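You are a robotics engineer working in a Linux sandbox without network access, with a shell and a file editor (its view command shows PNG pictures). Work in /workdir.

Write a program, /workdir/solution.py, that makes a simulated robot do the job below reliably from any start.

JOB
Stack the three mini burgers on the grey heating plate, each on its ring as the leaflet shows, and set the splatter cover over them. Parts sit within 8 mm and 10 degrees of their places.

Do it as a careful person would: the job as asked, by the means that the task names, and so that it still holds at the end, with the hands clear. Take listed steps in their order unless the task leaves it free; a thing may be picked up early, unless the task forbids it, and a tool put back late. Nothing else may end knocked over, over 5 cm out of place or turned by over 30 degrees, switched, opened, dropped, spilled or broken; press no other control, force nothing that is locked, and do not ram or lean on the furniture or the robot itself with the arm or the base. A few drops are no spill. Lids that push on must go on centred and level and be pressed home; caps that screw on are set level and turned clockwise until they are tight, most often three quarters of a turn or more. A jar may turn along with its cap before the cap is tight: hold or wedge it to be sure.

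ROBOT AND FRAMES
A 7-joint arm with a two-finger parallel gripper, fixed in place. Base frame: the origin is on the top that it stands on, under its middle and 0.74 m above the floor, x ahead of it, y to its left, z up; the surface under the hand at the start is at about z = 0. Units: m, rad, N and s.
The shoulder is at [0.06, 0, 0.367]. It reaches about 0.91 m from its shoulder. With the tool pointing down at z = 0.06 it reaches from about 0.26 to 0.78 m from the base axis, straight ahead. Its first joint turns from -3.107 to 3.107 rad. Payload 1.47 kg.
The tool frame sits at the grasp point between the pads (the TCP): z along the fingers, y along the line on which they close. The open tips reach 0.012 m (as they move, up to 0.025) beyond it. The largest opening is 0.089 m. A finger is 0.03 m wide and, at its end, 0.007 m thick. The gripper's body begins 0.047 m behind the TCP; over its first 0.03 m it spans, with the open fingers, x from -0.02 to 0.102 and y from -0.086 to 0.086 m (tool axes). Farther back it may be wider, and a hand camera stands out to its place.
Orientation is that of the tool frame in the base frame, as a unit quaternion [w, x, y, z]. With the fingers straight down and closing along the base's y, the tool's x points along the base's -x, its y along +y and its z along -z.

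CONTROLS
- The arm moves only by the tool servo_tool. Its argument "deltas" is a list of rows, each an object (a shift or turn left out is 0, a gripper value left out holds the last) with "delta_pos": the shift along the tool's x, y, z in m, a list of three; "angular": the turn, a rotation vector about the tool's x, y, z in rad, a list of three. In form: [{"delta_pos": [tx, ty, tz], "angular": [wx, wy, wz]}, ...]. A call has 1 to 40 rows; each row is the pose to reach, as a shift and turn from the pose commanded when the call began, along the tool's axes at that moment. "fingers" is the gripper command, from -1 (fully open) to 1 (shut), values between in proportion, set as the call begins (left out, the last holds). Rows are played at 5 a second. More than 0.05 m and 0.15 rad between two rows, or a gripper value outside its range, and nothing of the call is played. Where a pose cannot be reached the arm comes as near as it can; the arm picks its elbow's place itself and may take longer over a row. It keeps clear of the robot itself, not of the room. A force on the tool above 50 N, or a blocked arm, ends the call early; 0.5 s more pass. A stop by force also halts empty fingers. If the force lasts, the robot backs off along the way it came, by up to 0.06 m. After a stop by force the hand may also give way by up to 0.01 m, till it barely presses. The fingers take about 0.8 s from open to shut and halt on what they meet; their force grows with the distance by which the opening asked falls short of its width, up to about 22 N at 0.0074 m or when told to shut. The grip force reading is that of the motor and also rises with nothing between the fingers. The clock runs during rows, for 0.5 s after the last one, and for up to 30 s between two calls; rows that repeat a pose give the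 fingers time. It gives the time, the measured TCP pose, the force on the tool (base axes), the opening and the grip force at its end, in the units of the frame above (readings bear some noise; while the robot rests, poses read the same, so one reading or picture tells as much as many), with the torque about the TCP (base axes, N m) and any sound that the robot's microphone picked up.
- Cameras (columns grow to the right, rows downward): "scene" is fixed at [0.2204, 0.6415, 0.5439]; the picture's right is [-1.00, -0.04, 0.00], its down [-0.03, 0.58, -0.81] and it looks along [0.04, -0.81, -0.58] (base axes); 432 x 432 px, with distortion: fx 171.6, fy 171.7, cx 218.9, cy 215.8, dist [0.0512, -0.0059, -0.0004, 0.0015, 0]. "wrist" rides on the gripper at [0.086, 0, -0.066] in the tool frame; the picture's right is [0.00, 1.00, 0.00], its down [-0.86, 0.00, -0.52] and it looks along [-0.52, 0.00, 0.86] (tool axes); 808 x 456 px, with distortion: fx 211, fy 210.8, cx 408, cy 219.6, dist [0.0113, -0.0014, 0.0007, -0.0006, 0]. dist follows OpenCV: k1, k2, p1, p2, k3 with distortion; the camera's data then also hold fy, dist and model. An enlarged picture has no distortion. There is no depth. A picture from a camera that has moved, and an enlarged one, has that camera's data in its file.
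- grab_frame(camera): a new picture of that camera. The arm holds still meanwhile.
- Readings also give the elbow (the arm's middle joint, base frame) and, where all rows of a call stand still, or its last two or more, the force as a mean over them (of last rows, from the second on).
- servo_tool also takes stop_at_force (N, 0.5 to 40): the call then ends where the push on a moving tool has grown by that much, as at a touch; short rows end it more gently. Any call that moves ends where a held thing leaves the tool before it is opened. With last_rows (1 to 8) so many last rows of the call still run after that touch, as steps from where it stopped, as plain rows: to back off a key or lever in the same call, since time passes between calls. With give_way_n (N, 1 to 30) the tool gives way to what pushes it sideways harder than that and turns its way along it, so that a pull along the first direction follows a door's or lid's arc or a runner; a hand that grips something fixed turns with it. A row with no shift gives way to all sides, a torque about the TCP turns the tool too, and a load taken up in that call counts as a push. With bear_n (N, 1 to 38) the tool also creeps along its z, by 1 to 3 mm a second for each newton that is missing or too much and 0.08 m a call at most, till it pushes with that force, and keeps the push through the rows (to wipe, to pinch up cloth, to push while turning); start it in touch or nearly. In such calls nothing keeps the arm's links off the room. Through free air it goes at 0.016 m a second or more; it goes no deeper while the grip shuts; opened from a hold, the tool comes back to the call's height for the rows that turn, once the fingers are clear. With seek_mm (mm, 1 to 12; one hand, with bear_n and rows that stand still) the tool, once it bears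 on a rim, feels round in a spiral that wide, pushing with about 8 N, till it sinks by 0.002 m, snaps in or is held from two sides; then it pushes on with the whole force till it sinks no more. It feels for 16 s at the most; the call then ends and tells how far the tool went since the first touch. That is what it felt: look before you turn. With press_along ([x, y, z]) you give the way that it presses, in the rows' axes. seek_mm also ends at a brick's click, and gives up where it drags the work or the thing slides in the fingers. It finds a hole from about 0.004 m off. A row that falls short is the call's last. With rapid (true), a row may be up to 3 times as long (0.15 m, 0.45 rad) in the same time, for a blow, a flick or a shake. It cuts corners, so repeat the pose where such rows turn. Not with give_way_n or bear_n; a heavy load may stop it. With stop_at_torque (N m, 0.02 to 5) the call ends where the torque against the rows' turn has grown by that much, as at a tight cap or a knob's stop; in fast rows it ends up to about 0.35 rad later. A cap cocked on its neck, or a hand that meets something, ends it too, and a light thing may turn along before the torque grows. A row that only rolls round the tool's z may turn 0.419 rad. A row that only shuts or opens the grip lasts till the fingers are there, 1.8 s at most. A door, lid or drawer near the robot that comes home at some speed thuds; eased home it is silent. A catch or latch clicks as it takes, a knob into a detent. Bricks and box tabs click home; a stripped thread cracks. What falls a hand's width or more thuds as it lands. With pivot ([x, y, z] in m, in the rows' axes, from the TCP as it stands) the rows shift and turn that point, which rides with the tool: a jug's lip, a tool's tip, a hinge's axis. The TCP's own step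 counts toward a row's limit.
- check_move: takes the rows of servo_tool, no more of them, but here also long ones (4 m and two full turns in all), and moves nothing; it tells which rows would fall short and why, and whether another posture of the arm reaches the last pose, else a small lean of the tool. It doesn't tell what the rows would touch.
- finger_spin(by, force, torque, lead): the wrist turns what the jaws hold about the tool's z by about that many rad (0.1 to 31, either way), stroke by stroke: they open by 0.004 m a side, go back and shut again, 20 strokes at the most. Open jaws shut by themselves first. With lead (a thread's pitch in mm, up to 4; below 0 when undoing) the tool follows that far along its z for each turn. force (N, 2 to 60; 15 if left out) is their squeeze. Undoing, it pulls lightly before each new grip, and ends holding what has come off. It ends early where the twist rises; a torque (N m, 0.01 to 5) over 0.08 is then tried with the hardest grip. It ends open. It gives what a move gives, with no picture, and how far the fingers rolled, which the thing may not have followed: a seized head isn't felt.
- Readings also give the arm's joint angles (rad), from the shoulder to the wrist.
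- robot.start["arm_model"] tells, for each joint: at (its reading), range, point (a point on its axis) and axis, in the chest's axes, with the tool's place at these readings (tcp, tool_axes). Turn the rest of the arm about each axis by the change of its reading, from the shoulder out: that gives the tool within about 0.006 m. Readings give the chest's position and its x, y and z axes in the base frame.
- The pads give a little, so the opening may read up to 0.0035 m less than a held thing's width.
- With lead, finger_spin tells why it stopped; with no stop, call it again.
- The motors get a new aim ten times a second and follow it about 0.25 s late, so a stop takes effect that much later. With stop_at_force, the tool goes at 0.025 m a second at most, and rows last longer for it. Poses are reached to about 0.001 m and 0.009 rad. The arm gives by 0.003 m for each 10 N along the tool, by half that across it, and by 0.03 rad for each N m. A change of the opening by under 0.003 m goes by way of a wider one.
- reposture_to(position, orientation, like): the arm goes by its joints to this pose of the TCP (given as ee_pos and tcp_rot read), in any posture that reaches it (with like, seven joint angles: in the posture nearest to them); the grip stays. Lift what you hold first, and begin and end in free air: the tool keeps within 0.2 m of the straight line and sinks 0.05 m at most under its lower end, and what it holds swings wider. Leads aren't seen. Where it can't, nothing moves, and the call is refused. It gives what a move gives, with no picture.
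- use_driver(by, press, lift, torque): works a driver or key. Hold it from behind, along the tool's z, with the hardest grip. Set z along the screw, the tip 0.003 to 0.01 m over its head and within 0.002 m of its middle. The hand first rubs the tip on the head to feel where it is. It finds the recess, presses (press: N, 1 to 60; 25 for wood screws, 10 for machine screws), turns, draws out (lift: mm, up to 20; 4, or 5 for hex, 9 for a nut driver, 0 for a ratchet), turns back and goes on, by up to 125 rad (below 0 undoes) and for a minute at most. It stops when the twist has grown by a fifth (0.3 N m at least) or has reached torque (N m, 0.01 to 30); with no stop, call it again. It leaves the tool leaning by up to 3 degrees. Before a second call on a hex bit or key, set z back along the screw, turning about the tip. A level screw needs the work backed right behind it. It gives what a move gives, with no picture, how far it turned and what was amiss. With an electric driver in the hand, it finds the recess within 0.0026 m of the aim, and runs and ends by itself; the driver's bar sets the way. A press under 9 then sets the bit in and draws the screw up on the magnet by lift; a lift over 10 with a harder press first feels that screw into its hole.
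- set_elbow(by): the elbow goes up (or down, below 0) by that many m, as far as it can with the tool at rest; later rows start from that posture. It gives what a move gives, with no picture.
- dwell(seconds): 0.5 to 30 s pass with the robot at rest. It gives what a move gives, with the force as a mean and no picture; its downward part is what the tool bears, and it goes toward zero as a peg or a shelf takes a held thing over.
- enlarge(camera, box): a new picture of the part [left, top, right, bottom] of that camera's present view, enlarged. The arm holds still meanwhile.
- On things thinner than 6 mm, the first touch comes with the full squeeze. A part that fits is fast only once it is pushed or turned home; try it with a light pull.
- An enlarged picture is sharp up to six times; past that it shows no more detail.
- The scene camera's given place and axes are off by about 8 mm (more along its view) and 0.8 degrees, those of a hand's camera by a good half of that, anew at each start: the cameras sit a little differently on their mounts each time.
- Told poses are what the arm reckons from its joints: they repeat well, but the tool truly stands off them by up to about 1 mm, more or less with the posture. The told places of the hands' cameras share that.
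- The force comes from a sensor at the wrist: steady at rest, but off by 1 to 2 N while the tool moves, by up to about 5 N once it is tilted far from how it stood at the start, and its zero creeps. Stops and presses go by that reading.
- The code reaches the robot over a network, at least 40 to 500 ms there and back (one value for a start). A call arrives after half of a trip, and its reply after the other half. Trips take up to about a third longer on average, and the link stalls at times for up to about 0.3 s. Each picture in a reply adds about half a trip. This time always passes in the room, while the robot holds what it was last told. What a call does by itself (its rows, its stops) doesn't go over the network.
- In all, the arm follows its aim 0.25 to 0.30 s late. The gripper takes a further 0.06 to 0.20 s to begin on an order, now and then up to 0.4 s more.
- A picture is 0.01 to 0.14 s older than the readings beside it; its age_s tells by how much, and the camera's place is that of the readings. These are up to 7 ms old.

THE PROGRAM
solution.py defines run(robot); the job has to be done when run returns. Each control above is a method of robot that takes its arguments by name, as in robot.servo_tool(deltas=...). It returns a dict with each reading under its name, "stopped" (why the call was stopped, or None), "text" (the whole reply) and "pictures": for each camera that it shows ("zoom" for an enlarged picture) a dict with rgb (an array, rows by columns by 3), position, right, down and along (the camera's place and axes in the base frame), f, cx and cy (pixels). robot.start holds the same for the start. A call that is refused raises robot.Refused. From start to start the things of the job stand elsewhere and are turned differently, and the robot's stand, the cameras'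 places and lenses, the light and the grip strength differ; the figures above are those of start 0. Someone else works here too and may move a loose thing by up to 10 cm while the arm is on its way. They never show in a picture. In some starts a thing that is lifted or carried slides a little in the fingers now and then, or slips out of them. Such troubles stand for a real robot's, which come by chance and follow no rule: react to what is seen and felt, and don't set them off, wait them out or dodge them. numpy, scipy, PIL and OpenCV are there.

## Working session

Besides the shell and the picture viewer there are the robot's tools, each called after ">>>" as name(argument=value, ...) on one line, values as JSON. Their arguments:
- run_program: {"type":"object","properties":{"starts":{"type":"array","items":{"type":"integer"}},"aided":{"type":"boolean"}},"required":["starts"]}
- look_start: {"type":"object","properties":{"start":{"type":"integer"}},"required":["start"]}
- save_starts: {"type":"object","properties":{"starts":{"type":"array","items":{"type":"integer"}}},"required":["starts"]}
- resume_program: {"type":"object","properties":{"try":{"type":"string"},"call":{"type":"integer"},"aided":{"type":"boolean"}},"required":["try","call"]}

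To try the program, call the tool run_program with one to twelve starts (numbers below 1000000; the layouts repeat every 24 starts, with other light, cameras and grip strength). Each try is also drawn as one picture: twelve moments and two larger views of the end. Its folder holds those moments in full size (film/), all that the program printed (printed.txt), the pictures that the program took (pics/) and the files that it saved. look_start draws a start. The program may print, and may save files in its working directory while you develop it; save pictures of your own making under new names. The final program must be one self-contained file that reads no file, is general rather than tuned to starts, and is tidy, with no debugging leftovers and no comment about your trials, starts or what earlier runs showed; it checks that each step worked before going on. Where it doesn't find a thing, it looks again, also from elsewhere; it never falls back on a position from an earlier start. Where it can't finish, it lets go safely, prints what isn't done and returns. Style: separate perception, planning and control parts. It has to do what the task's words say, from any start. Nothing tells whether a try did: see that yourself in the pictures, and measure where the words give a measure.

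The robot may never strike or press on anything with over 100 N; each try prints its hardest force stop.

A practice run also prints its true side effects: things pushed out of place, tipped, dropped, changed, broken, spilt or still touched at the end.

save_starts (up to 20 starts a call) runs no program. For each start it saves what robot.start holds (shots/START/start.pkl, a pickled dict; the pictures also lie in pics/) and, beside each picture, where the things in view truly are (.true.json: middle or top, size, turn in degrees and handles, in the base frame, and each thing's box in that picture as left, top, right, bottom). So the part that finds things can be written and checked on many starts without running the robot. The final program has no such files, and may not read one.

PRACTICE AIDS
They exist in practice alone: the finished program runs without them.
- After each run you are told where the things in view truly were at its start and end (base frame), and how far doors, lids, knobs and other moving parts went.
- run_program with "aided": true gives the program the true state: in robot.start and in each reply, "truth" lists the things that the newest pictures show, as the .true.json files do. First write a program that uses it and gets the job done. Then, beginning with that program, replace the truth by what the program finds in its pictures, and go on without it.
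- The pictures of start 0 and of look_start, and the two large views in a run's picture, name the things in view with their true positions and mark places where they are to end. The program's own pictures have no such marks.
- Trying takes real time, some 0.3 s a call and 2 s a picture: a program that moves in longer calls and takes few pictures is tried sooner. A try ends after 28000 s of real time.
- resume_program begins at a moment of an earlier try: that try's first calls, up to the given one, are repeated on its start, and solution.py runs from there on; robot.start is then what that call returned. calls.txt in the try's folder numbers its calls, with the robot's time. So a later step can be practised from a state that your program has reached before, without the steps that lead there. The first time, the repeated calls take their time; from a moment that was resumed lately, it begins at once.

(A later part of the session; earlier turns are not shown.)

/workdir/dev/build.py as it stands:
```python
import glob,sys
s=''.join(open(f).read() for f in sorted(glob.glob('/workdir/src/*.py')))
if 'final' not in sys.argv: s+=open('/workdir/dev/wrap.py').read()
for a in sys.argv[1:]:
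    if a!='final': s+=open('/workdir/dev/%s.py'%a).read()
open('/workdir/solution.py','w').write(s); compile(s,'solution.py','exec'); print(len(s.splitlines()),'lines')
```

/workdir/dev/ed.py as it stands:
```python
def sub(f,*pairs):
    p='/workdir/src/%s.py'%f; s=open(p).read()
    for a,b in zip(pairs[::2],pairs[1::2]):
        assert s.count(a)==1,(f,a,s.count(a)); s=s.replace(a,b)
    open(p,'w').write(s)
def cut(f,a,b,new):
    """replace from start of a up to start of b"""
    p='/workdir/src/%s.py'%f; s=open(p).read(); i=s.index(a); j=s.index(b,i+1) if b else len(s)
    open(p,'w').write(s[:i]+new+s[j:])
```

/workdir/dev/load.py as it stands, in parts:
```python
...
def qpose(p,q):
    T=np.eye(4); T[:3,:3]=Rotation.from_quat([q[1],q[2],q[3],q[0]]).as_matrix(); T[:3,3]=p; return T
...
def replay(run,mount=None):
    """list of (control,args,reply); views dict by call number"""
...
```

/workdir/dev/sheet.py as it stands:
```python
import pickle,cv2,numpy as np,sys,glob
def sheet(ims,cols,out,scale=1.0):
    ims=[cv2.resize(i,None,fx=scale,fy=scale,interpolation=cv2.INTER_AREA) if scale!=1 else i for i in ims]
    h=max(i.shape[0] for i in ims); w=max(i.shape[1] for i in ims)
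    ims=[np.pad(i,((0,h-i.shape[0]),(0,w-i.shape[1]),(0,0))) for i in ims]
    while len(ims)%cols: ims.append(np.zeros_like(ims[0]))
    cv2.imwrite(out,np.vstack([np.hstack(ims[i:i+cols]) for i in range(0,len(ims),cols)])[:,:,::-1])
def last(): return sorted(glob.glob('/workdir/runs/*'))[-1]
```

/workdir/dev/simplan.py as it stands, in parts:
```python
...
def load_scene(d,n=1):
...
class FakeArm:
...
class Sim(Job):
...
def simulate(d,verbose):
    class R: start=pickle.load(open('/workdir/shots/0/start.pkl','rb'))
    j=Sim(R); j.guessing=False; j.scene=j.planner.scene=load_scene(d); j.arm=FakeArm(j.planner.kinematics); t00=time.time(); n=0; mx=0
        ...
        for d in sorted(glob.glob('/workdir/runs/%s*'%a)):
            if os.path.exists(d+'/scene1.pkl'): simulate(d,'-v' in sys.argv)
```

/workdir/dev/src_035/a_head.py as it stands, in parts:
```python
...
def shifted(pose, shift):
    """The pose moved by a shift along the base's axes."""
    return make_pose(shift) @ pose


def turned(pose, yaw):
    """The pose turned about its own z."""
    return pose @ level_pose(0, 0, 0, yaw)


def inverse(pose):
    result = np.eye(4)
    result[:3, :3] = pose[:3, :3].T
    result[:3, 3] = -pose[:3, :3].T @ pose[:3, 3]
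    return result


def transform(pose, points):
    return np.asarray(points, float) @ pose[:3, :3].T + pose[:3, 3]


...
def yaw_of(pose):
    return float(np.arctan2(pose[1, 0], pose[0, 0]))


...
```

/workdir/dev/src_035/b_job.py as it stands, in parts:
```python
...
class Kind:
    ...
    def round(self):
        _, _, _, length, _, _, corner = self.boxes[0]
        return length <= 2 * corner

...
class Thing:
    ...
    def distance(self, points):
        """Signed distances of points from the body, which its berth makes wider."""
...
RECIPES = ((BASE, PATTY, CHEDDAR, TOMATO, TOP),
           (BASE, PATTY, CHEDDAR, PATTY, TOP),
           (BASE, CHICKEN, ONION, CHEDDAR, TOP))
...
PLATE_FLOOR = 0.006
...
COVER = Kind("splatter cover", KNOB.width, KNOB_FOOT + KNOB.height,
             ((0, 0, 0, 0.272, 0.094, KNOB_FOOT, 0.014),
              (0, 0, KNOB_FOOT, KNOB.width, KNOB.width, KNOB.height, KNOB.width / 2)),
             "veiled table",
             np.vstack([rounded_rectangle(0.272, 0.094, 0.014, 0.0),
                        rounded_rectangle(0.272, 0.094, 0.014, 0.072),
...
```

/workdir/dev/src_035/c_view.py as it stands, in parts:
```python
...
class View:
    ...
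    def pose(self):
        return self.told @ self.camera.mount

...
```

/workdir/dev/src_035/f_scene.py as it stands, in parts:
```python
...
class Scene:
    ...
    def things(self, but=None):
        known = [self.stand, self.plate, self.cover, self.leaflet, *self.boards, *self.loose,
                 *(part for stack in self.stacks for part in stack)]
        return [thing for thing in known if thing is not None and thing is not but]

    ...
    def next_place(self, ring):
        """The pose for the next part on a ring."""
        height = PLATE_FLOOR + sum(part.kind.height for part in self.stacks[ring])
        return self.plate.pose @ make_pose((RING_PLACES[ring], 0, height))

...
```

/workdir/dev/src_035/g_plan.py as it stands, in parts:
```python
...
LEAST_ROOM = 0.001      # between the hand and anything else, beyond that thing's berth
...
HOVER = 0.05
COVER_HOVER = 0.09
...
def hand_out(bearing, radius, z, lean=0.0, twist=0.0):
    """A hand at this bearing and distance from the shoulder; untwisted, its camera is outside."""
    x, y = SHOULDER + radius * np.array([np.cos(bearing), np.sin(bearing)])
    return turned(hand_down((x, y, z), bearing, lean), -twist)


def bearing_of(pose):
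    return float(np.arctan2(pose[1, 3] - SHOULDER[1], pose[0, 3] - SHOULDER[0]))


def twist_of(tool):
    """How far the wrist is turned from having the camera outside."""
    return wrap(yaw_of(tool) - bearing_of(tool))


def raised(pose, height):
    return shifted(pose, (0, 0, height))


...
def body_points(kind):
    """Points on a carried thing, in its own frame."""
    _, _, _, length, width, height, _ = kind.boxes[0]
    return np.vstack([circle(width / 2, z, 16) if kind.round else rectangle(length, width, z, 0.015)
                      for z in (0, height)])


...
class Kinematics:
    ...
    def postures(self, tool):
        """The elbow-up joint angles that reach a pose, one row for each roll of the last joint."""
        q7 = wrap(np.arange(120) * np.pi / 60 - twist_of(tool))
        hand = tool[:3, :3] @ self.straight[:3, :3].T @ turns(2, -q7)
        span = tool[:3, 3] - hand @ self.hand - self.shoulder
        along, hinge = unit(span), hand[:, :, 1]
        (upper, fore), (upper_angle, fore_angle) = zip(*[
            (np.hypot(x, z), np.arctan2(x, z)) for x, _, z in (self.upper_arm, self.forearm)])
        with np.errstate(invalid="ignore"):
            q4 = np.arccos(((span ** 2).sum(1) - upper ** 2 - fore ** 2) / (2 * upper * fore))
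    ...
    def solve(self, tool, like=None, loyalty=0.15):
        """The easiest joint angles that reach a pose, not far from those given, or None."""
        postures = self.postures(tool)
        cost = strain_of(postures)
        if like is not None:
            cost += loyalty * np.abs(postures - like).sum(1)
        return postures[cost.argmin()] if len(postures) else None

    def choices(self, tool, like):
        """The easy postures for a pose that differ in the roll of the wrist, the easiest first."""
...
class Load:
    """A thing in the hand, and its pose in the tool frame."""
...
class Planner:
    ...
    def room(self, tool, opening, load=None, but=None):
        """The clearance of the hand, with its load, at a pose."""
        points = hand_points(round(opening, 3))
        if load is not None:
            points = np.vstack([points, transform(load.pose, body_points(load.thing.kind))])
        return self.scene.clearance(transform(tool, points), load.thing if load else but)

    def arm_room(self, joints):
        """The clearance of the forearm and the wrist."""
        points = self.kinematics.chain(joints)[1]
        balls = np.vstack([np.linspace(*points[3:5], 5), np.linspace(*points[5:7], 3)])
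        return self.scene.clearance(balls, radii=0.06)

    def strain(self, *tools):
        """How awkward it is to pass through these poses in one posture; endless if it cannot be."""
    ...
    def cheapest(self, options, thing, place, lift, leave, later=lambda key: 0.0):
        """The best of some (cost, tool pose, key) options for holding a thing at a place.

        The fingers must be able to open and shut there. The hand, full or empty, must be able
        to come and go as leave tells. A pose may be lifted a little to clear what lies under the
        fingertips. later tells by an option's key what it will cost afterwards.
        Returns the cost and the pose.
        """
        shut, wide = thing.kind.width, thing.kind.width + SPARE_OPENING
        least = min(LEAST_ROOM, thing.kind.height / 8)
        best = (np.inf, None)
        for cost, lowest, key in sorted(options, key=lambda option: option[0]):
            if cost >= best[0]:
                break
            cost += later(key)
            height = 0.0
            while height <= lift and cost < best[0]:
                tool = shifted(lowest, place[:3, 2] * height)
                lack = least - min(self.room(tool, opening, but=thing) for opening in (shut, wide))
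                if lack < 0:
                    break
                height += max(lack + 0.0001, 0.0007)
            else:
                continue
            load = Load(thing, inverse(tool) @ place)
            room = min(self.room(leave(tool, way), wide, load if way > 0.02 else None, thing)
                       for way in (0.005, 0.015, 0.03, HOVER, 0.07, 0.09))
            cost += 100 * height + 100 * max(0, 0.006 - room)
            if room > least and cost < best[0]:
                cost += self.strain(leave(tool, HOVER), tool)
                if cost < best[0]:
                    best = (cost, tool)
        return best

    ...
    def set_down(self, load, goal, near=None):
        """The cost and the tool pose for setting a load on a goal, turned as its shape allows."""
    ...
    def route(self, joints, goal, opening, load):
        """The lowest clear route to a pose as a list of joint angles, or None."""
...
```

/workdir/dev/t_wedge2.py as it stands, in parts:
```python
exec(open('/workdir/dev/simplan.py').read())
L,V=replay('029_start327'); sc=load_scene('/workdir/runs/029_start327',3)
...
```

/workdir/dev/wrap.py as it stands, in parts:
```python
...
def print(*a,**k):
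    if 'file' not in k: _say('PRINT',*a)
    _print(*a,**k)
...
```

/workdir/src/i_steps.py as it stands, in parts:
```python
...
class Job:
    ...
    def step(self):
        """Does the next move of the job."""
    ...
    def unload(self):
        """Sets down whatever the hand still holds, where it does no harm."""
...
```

```bash
cd /workdir && ls runs/037_start362/ && python dev/build.py >/dev/null; time python dev/simplan.py 037_start362 -v | tail -8; cat dev/load.py | head -40
```

```text
calls.txt
dev.txt
film
film.png
pics
printed.txt
replay.pkl
scene1.pkl
scene2.pkl
scene3.pkl
scene4.pkl
scene5.pkl
scene6.pkl
scene7.pkl
scene8.pkl
solution.py
12 tomato slice   [ 0.09 -0.27] tilt  0 grip tw -0.11 ln -0.30 | put tw -0.04 q [-0.   0.1 -0.2  3.   0.1  0.4 -0. ] WWssssWWsss 10.4s
13 cheddar square [ 0.45 -0.55] tilt  0 grip tw -0.55 ln -0.00 | put tw -0.69 q [-0.9  0.1  0.   2.9 -0.   0.1  0.7] WssssWsss 1.7s
14 patty          [ 0.29 -0.58] tilt  0 grip tw -0.37 ln -0.15 | put tw -0.16 q [-0.6  0.1 -0.   3.   0.1  0.2  0.1] WssssWsss 7.7s
15 bun top        [0.22 0.22] tilt  0 grip tw  0.11 ln -0.30 | put tw  0.22 q [-0.5  0.   0.3  3.  -0.1  0.4 -0.1] WWssssWWsss 10.9s
16 bun top        [0.43 0.15] tilt  0 grip tw -0.13 ln -0.15 | put tw  0.10 q [-0.8  0.   0.1  3.  -0.1  0.3 -0. ] WssssWWWsss 8.9s
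17 bun top        [0.21 0.34] tilt 13 grip tw  0.41 ln  0.00 | put tw  0.09 q [-0.9  0.1  0.   2.9 -0.   0.1 -0.1] WWssssWWWWsss 0.9s
18 splatter cover [ 0.47 -0.14] tilt  0 grip tw  0.41 ln -0.30 | put tw  0.61 q [-0.5 -0.1 -0.   2.9 -0.2  0.7 -0.3] sWssssWssss 2.2s
037_start362 moves 18 covered True cpu 84
"""exec all of src/*.py into one namespace; helpers for logs"""
import sys,glob,pickle,json,os,time
sys.path.insert(0,'/workdir/dev')
for _f in sorted(glob.glob('/workdir/src/*.py')): exec(compile(open(_f).read(),_f,'exec'))
from sheet import sheet
np.set_printoptions(precision=4,suppress=True,linewidth=170)
def qpose(p,q):
    T=np.eye(4); T[:3,:3]=Rotation.from_quat([q[1],q[2],q[3],q[0]]).as_matrix(); T[:3,3]=p; return T
NAMES={'mini bun base':BASE,'mini bun top':TOP,'mini patty':PATTY,'chicken fillet':CHICKEN,'onion ring':ONION,'tomato slice':TOMATO,'cheddar square':CHEDDAR,'heating plate':PLATE,'splatter cover':COVER,'bun board':BUN_BOARD,'fillings board':FILLING_BOARD,'leaflet':LEAFLET}
def true_thing(t):
    k=NAMES.get(t['name'])
    if k is None: return None
    c=t['centre']; z=c[2]-k.height/2 if k in PARTS else (0 if c[2]-t['size'][2]/2<0.002 else c[2]-t['size'][2]/2)
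    if k in PARTS and t['tilt']==0:
        for s in (0,.006,.01,.018): 
            if abs(z-s)<.0008: z=s
    T=level_pose(c[0],c[1],z,np.radians(t['yaw']))
    if k is LEAFLET: T=T@make_pose((0,-0.096,0))
    th=Thing(k,T); th.tilt=t['tilt']; th.centre=np.array(c); return th
def old_log(d):
    for p,m,ref in pickle.load(open('/workdir/dev/ds.pkl','rb')):
        if d in p:
            L=pickle.load(open('/workdir/'+p,'rb')); cam=Camera(); cam.mount=make_pose(m[:3],m[3:]); V=[]
            for q in L:
                v=View(cam,q,qpose(q['ee'],q['rot']),q['width']); v.tag=q['tag']; v.truth=[x for x in map(true_thing,q['truth'] or []) if x]; V.append(v)
            cam.balance([v for v in V if v.tag=='survey']); return V
OLD=['009_start0/','009_start7/','009_start10/','009_start20/','009_start22/','006_start0/','008_start0/']
def u8(v,gain=1.0): return np.clip(v.rgb*gain,0,255).astype(np.uint8)
def crop(v,centre,half=0.045,size=260,draw=(),dots=(),gain=1.2):
    c,d=v.project(np.array([centre])); c=c[0]; h=half*v.focus[0]/d[0]; s=size/2/h
    im=cv2.warpAffine(u8(v,gain),np.array([[s,0,size/2-s*c[0]],[0,s,size/2-s*c[1]]]),(size,size),flags=cv2.INTER_CUBIC)
    for P,col in draw:
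        uv=((v.project(P)[0]-c)*s+size/2); cv2.polylines(im,[cv2.convexHull(np.clip(uv*8,-1e6,1e6).astype(np.int32))],True,col,1,cv2.LINE_AA,3)
    for uv,col in dots:
        for p in (uv-c)*s+size/2: cv2.circle(im,(int(p[0]),int(p[1])),1,col,-1)
    return im
import re
def replay(run,mount=None):
    """list of (control,args,reply); views dict by call number"""
    d=sorted(glob.glob('/workdir/runs/%s*'%run))[0] if not run.startswith('/') else run
real	1m25.112s
user	1m24.119s
sys	0m0.084s
```

```bash
cd /workdir && cat > /tmp/q.py <<'E'
exec(open('/workdir/dev/simplan.py').read())
L,V=replay('037_start362')
class R: start=pickle.load(open('/workdir/shots/0/start.pkl','rb'))
j=Sim(R); j.guessing=False; sc=j.scene=j.planner.scene=load_scene('/workdir/runs/037_start362',2)
P=j.planner
print([(t.kind.name,t.pose[:3,3].round(3)) for t in sc.things()])
r=L[469][2]; q=np.array(r['joint angles']); tool=qpose(r['ee_pos'],r['tcp_rot'])
r0=L[468][2]; t0=qpose(r0['ee_pos'],r0['tcp_rot'])
ld=Load(sc.cover,inverse(t0)@sc.cover.pose); print(ld.pose.round(3))
goal=raised(sc.plate.pose,PLATE_FLOOR)
print('plate yaw',yaw_of(goal),'cover yaw',yaw_of(sc.cover.pose))
c,t=P.set_down(ld,goal); print(c,t.round(3), twist_of(t))
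g=raised(t,COVER_HOVER)
print('solve',P.kinematics.solve(g,q), P.kinematics.solve(t,q), P.kinematics.choices(g,q))
print('room',P.room(g,.024,ld),P.room(tool,.024,ld))
print(P.route(q,g,.024,ld))
for h in np.arange(0,.2,.01):
    s=P.kinematics.solve(raised(t,h),q); print(round(h,2),None if s is None else s.round(2),round(P.room(raised(t,h),.024,ld),4), None if s is None else round(P.arm_room(s),4))
E
python /tmp/q.py; cat src/f_scene.py | sed -n 1,120p
```

```text
[('stand', array([0., 0., 0.])), ('heating plate', array([ 0.236, -0.126,  0.   ])), ('splatter cover', array([ 0.407, -0.155,  0.   ])), ('leaflet', array([ 0.552, -0.108,  0.002])), ('bun board', array([0.27 , 0.196, 0.   ])), ('filling board', array([ 0.36, -0.47,  0.  ])), ('cheddar square', array([ 0.453, -0.55 ,  0.018])), ('cheddar square', array([ 0.44 , -0.375,  0.018])), ('bun base', array([ 0.489,  0.308, -0.   ])), ('cheddar square', array([ 0.446, -0.463,  0.018])), ('patty', array([ 0.291, -0.583,  0.009])), ('patty', array([ 0.302, -0.418,  0.01 ])), ('bun top', array([0.212, 0.344, 0.007])), ('bun top', array([0.22 , 0.216, 0.01 ])), ('chicken fillet', array([ 0.149, -0.335, -0.   ])), ('tomato slice', array([ 0.088, -0.269, -0.   ])), ('patty', array([ 0.053, -0.353, -0.   ])), ('onion ring', array([ 0.064, -0.483, -0.   ])), ('bun top', array([0.434, 0.155, 0.001])), ('bun base', array([ 0.407,  0.015, -0.   ])), ('bun base', array([ 0.236, -0.04 ,  0.006]))]
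[[-0.018 -0.988 -0.152  0.013]
 [-1.     0.018  0.002  0.   ]
 [ 0.001  0.152 -0.988  0.111]
 [ 0.     0.     0.     1.   ]]
plate yaw -1.5667766344310707 cover yaw 1.6406094968746698
0.2911619926050351 [[ 0.988 -0.013 -0.152  0.24 ]
 [-0.014 -1.     0.    -0.125]
 [-0.152  0.002 -0.988  0.117]
 [ 0.     0.     0.     1.   ]] 0.5947799531443403
solve [-0.577  -0.6266  0.0417  2.9376 -0.0658  0.9616 -0.4901] [-0.5347 -0.2372 -0.041   3.014  -0.1923  0.5005 -0.3853] [array([-0.577 , -0.6266,  0.0417,  2.9376, -0.0658,  0.9616, -0.4901])]
room 0.04778875936615995 0.03425171904117114
None
0.0 [-0.53 -0.24 -0.04  3.01 -0.19  0.5  -0.39] -0.0 0.0051
0.01 [-0.5  -0.29 -0.07  3.01 -0.2   0.56 -0.39] 0.0032 0.0046
0.02 [-0.58 -0.34  0.03  3.01 -0.12  0.61 -0.44] 0.013 0.0047
0.03 [-0.56 -0.39  0.01  3.   -0.12  0.66 -0.44] 0.0219 0.0064
0.04 [-0.54 -0.44 -0.01  3.   -0.13  0.72 -0.44] 0.0294 0.0089
0.05 [-0.53 -0.48 -0.02  2.99 -0.13  0.77 -0.44] 0.0381 0.0122
0.06 [-0.52 -0.52 -0.03  2.98 -0.13  0.82 -0.44] 0.0473 0.0155
0.07 [-0.51 -0.56 -0.04  2.97 -0.13  0.87 -0.44] 0.0478 0.008
0.08 [-0.5  -0.6  -0.05  2.95 -0.13  0.92 -0.44] 0.0478 0.0018
0.09 [-0.58 -0.63  0.04  2.94 -0.07  0.96 -0.49] 0.0478 -0.0137
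0.1 [-0.57 -0.65  0.03  2.92 -0.07  1.01 -0.49] 0.048 -0.0189
0.11 [-0.56 -0.68  0.03  2.9  -0.07  1.05 -0.49] 0.0498 -0.023
0.12 [-0.56 -0.7   0.02  2.88 -0.07  1.09 -0.49] 0.0535 -0.0263
0.13 [-0.55 -0.72  0.02  2.86 -0.07  1.13 -0.49] 0.0586 -0.0287
0.14 [-0.55 -0.74  0.01  2.84 -0.08  1.17 -0.49] 0.0609 -0.0306
0.15 [-0.54 -0.75  0.01  2.82 -0.08  1.21 -0.49] 0.0609 -0.0319
0.16 [-0.54 -0.77  0.01  2.8  -0.08  1.24 -0.49] 0.0609 -0.0327
0.17 [-0.53 -0.78  0.    2.78 -0.08  1.28 -0.49] 0.0609 -0.0332
0.18 [-0.53 -0.79 -0.    2.75 -0.08  1.31 -0.49] 0.0609 -0.0333
0.19 [-0.52 -0.79 -0.    2.73 -0.08  1.34 -0.49] 0.0609 -0.0333


# =============================================================================
# Perception: the scene
# =============================================================================

ROUGH = (0.01, 0.01, 0.006, 0.12, 0.12, 0.3)        # spreads of a part's pose, as for FLAT
LEANING = (0.004, 0.004, 0.0007, 0.035, 0.035, 0.1)
ROCKING = (0.01, 0.01, 0.004, 0.3, 0.3, 0.0)
ANYWHERE = (0.01, 0.01, 0.02, 0.3, 0.3, 0.3)
IN_HAND = (0.003, 0.0007, 0.0015, 0.03, 0.08, 0.03)
AT_KNOB = (0.001, 0.001, 0.0005, 0.002, 0.002, 0.1)  # spreads of the cover's pose
HANGING = (0.002, 0.002, 0.003, 0.03, 0.015, 0.1)
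FOUND = 0.45                                        # the least support of a fit that counts
MOST_OFFSET = 0.006                                 # of a part in a burger, from its ring's middle
WALL_GAPS = (0.12, 0.01, 0.12)                      # beyond the table's one end, back and other end


class Scene:
    """What is known of the things on the table."""

    def __init__(self):
        self.stand = Thing(STAND, np.eye(4))
        self.plate = self.cover = self.leaflet = self.table = None
        self.walls = np.empty((0, 3))
        self.boards, self.loose = [], []
        self.stacks = [[] for _ in RECIPES]

    def things(self, but=None):
        known = [self.stand, self.plate, self.cover, self.leaflet, *self.boards, *self.loose,
                 *(part for stack in self.stacks for part in stack)]
        return [thing for thing in known if thing is not None and thing is not but]

    def screens(self):
        """The corners of the tall things that hide others."""
        return [transform(thing.pose, thing.kind.outline)
                for thing in (self.stand, self.leaflet) if thing is not None]

    def clearance(self, points, but=None, radii=0.0):
        """How near these points, or balls round them, come to the table, a wall or a thing."""
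        walls = self.walls[:, :2] @ points[:, :2].T + self.walls[:, 2:]
        least = np.min(np.vstack([points[:, 2], walls]) - radii)
        for thing in self.things(but):
            near = np.linalg.norm(points[:, :2] - thing.pose[:2, 3], axis=1) - radii
            if near.min() < thing.kind.extent + min(least, 0.03):
                least = min(least, np.min(thing.distance(points) - radii))
        return float(least)

    def ground(self, points, but=None, firm=False):
        """The height of whatever lies under these points; with firm, loose parts do not count."""
        skipped = [self.stand, self.leaflet] + (self.loose if firm else [])
        return np.max([thing.heights(points) for thing in self.things(but)
                       if thing not in skipped], axis=0)

    def next_place(self, ring):
        """The pose for the next part on a ring."""
        height = PLATE_FLOOR + sum(part.kind.height for part in self.stacks[ring])
        return self.plate.pose @ make_pose((RING_PLACES[ring], 0, height))

    def knows(self, part):
        """Whether a part that was sighted is one of those already known."""
        stacked = [each for stack in self.stacks for each in stack
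                   if each.kind is part.kind and each.pose[2, 3] > part.pose[2, 3] - 0.008]
        return any(ground_distance(part.pose, other.pose) < 0.03 for other in self.loose + stacked)

    def lies_on_plate(self, part):
        foot = transform(part.pose, circle(part.kind.width / 2 + 0.004))
        return bool(self.plate.heights(foot).any())

    def move_plate(self, pose):
        """Takes note of a new pose of the plate, with the burgers on it."""
        change = pose @ inverse(self.plate.pose)
        for thing in [self.plate] + [part for stack in self.stacks for part in stack]:
            thing.pose = change @ thing.pose


def open_table(scene, chart):
    """The cells of the table that are not under the robot's stand."""
    return chart.table() & (scene.stand.distance(CELLS) > 0)


def walls_round(table):
    """The walls that may stand behind the table and near its ends, as (a, b, c) of ax + by + c."""
    corners = cv2.boxPoints(cv2.minAreaRect(CELLS[table][:, :2].astype(np.float32)))
    inward = unit(corners.mean(0) - (corners + np.roll(corners, 1, axis=0)) / 2)
    edges = np.c_[inward, -(inward * corners).sum(1)]
    walls = np.roll(edges, -edges[:, 2].argmin(), axis=0)[1:]
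    walls[:, 2] += WALL_GAPS
    return walls


def sight_plate(scene, views):
    """The plate's rough pose."""
    chart = Chart(views, PLATE_FLOOR, scene.screens())
    pose = find_slab(chart, PLATE, open_table(scene, chart))
    if pose is None:
        raise Trouble("the heating plate is not in sight")
    return pose


def read_furniture(scene, views):
    """Finds the table, the boards, the leaflet and the cover."""
    scene.leaflet = None
    chart = Chart(views, 0.006, scene.screens())
    scene.table, scene.boards = open_table(scene, chart), []
    for kind in (BUN_BOARD, FILLING_BOARD):
        pose = find_slab(chart, kind, scene.table)
        if pose is None:
            raise Trouble(f"the {kind.name} is not in sight")
        if kind is FILLING_BOARD:
            pose = turn_to_rail(chart, pose, scene)
        pose = fit_outline(views, kind, pose, FLAT, 0.012, scene.screens()).pose
        scene.boards.append(Thing(kind, level_pose(*pose[:2, 3], 0, yaw_of(pose))))
    bare = scene.table & np.all([thing.distance(CELLS) > 0.01
                                 for thing in [scene.plate] + scene.boards], axis=0)
    pose = find_leaflet(Chart(views, 0.0, scene.screens()), bare)
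    if pose is None:
        raise Trouble("the leaflet is not in sight")
    # A pale part beside the leaflet makes its foot seem longer, so it is tried along that line.
    fits = [fit_outline(views, PAGE, pose @ make_pose((shift, 0, 0)), FLAT, 0.012, scene.screens())
```

```bash
cd /workdir && grep -n -A8 "^STAND" src/b_job.py
```

```text
136:STAND = Kind("stand", 0.35, 0.1,
137-             ((0, 0, 0, 0.22, 0.22, 0.07, 0.11), (-0.039, 0.043, 0.069, 0.354, 0.346, 0.033, 0),
138-              (-0.08, 0.15, 0.1, 0.07, 0.07, 0.9, 0.035), (0.06, 0, 0.1, 0.13, 0.13, 0.32, 0.065)),
139-             outline=np.vstack([lattice((-0.2, 0.138), (-0.13, 0.216), (0.069, 0.1)),
140-                                circle(0.11)]))
141-
142-# The hand: how far the fingertips reach beyond the TCP at each opening.
143-WIDEST_OPENING = 0.089
144-TIP_REACH = ((0.0, 0.0245), (0.0215, 0.025), (0.0355, 0.0242), (0.0488, 0.0228), (0.0581, 0.0212),
```

View /workdir/runs/037_start362/film.png

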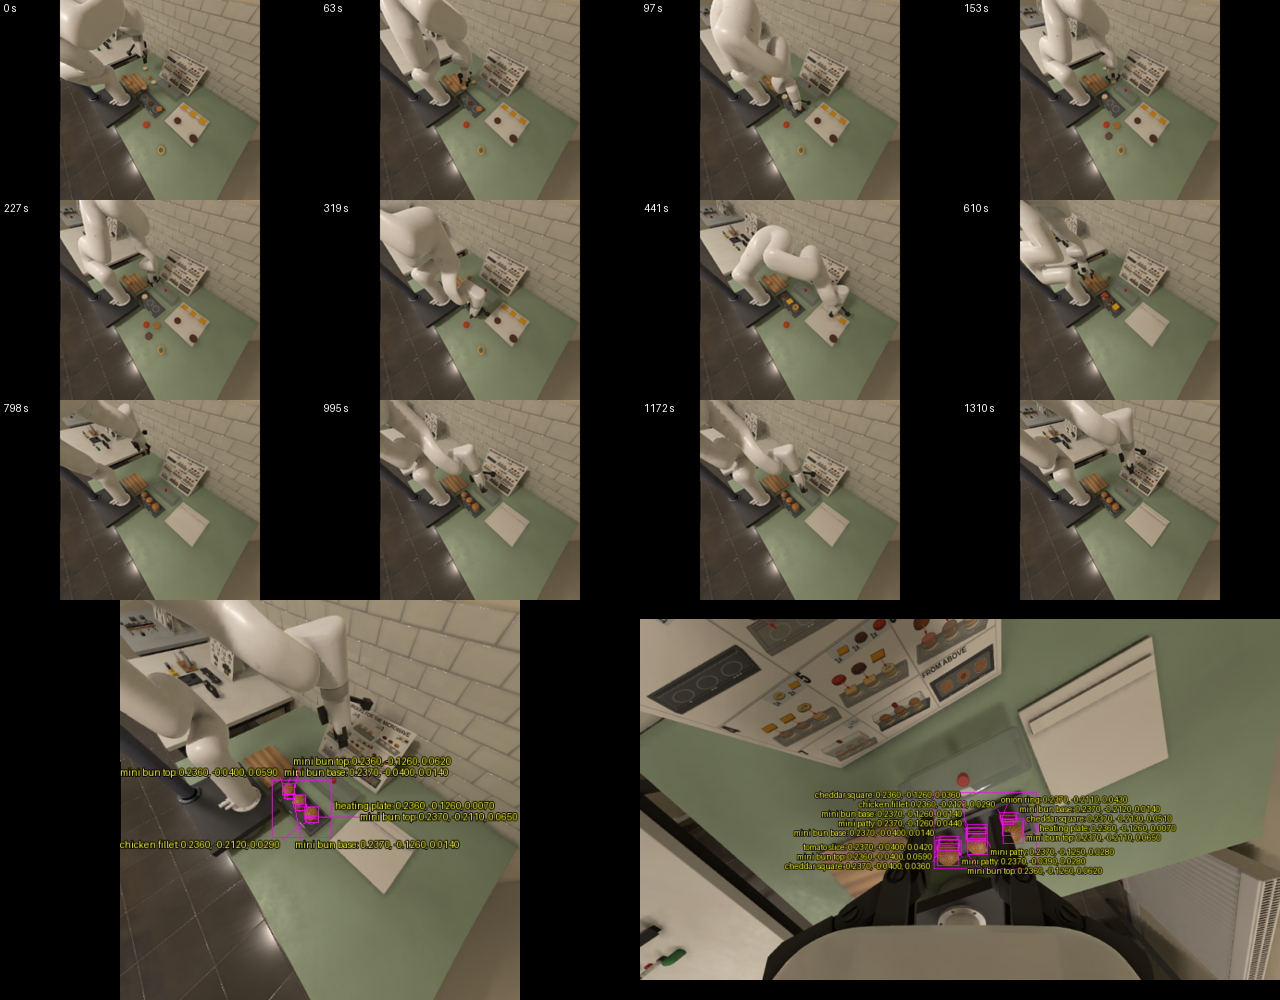

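```bash
cd /workdir && cp -r src dev/src_037 && python - <<'E'
exec(open('/workdir/dev/ed.py').read())
sub('src/g_plan.py',
"""        least = min(LEAST_ROOM, thing.kind.height / 8)
        best = (np.inf, None)
""","""        least = min(LEAST_ROOM, thing.kind.height / 8)
        stops = (COVER_HOVER, HOVER, 0.0) if thing.kind is COVER else (HOVER, 0.0)
        best = (np.inf, None)
""",
"cost += self.strain(leave(tool, HOVER), tool)","cost += self.strain(*(leave(tool, way) for way in stops))")
E
cat > dev/simcover.py <<'E'
"""offline test of the cover step on all recorded scenes, with shifts of cover and plate"""
exec(open('/workdir/dev/simplan.py').read())
from multiprocessing import Pool
class R: start=pickle.load(open('/workdir/shots/0/start.pkl','rb'))
def one(a):
    d,seed=a; rng=np.random.default_rng(seed)
    j=Sim(R); j.guessing=False; sc=j.scene=j.planner.scene=load_scene(d); j.arm=FakeArm(j.planner.kinematics)
    sc.loose=[]
    for ring,rec in enumerate(RECIPES):
        for k in rec: sc.stacks[ring].append(Thing(k,sc.next_place(ring)))
    if seed:
        for _ in range(50):
            old=sc.cover.pose; a=rng.uniform(0,6.28); new=shifted(turned(old,rng.uniform(-.3,.3)),(rng.uniform(.02,.1)*np.array([np.cos(a),np.sin(a),0])))
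            pts=transform(new,body_points(COVER))+(0,0,.002)
            if min(t.distance(pts).min() for t in sc.things(sc.cover))>0.005: sc.cover.pose=new; break
    j.arm.tool=hand_out(bearing_of(sc.plate.pose),.33,.23,.3); j.arm.joints=j.planner.kinematics.solve(j.arm.tool)
    out=[]
    for n in range(4):
        j.arm.log=[]; j.info=''
        try: j.step(); break
        except Trouble as e:
            out.append(str(e)); 
            try: j.unload()
            except Exception as e2: out.append(repr(e2))
    return os.path.basename(d),seed,j.covered,out,sc.plate.pose[:2,3].round(3),j.info,''.join(j.arm.log)
ds=[d for d in sorted(glob.glob('/workdir/runs/03[0-9]_*')+glob.glob('/workdir/runs/02[3-9]_*')) if os.path.exists(d+'/scene1.pkl')]
jobs=[(d,s*(i+1)) for i,d in enumerate(ds) for s in (0,1)]
print(len(jobs))
with Pool(int(sys.argv[1])) as p:
    for r in p.imap_unordered(one,jobs):
        if r[3] or not r[2] or 'X' in r[6]: print(*r,flush=True)
E
nproc; time OMP_NUM_THREADS=1 python dev/simcover.py $(nproc)
```

```text
2
216
030_start218 52 False ['the hand does not get where it should', 'the hand does not get where it should', 'the hand does not get where it should', 'the hand does not get where it should'] [ 0.236 -0.125] splatter cover [ 0.43 -0.12] tilt  0 grip tw  0.09 ln -0.15 | put tw  0.09 q [-0.2  0.3 -0.1  2.4  0.   0.6 -0.1] sssssssssssssssss
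037_start362 98 False ['the hand does not get where it should', 'the hand does not get where it should', 'the hand does not get where it should', 'the hand does not get where it should'] [ 0.236 -0.126] splatter cover [ 0.45 -0.1 ] tilt  0 grip tw  0.06 ln -0.15 | put tw  0.06 q [-0.2  0.3 -0.   2.3  0.   0.6 -0.1] Wssssssssssssssss
   way out
   way outTraceback (most recent call last):
  File "<stdin>", line 2, in <module>
  File "<string>", line 2, in sub
FileNotFoundError: [Errno 2] No such file or directory: '/workdir/src/src/g_plan.py.py'

real	3m40.627s
user	6m26.969s
sys	0m0.274s
```

```bash
cd /workdir && python - <<'E'
exec(open('/workdir/dev/ed.py').read())
sub('g_plan',
"""        least = min(LEAST_ROOM, thing.kind.height / 8)
        best = (np.inf, None)
""","""        least = min(LEAST_ROOM, thing.kind.height / 8)
        stops = (COVER_HOVER, HOVER, 0.0) if thing.kind is COVER else (HOVER, 0.0)
        best = (np.inf, None)
""",
"cost += self.strain(leave(tool, HOVER), tool)","cost += self.strain(*(leave(tool, way) for way in stops))")
E
diff dev/src_037/g_plan.py src/g_plan.py; cat > /tmp/patch.txt <<'E'
E
sed -i 's/^jobs=.*/jobs=[(d,s*(i+1)+(1000*k if s else 0)) for i,d in enumerate(ds) for s,k in ((0,0),(1,0))]+[(d,k) for d in ds if d.endswith(("218","362")) for k in range(1,30)]/' dev/simcover.py; time OMP_NUM_THREADS=1 python dev/simcover.py 2
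```

```text
228a229
>         stops = (COVER_HOVER, HOVER, 0.0) if thing.kind is COVER else (HOVER, 0.0)
248c249
<                 cost += self.strain(leave(tool, HOVER), tool)
---
>                 cost += self.strain(*(leave(tool, way) for way in stops))
303
   way out
real	4m29.172s
user	8m42.573s
sys	0m0.293s
```

```bash
cd /workdir && python dev/build.py
```

```text
2223 lines
```

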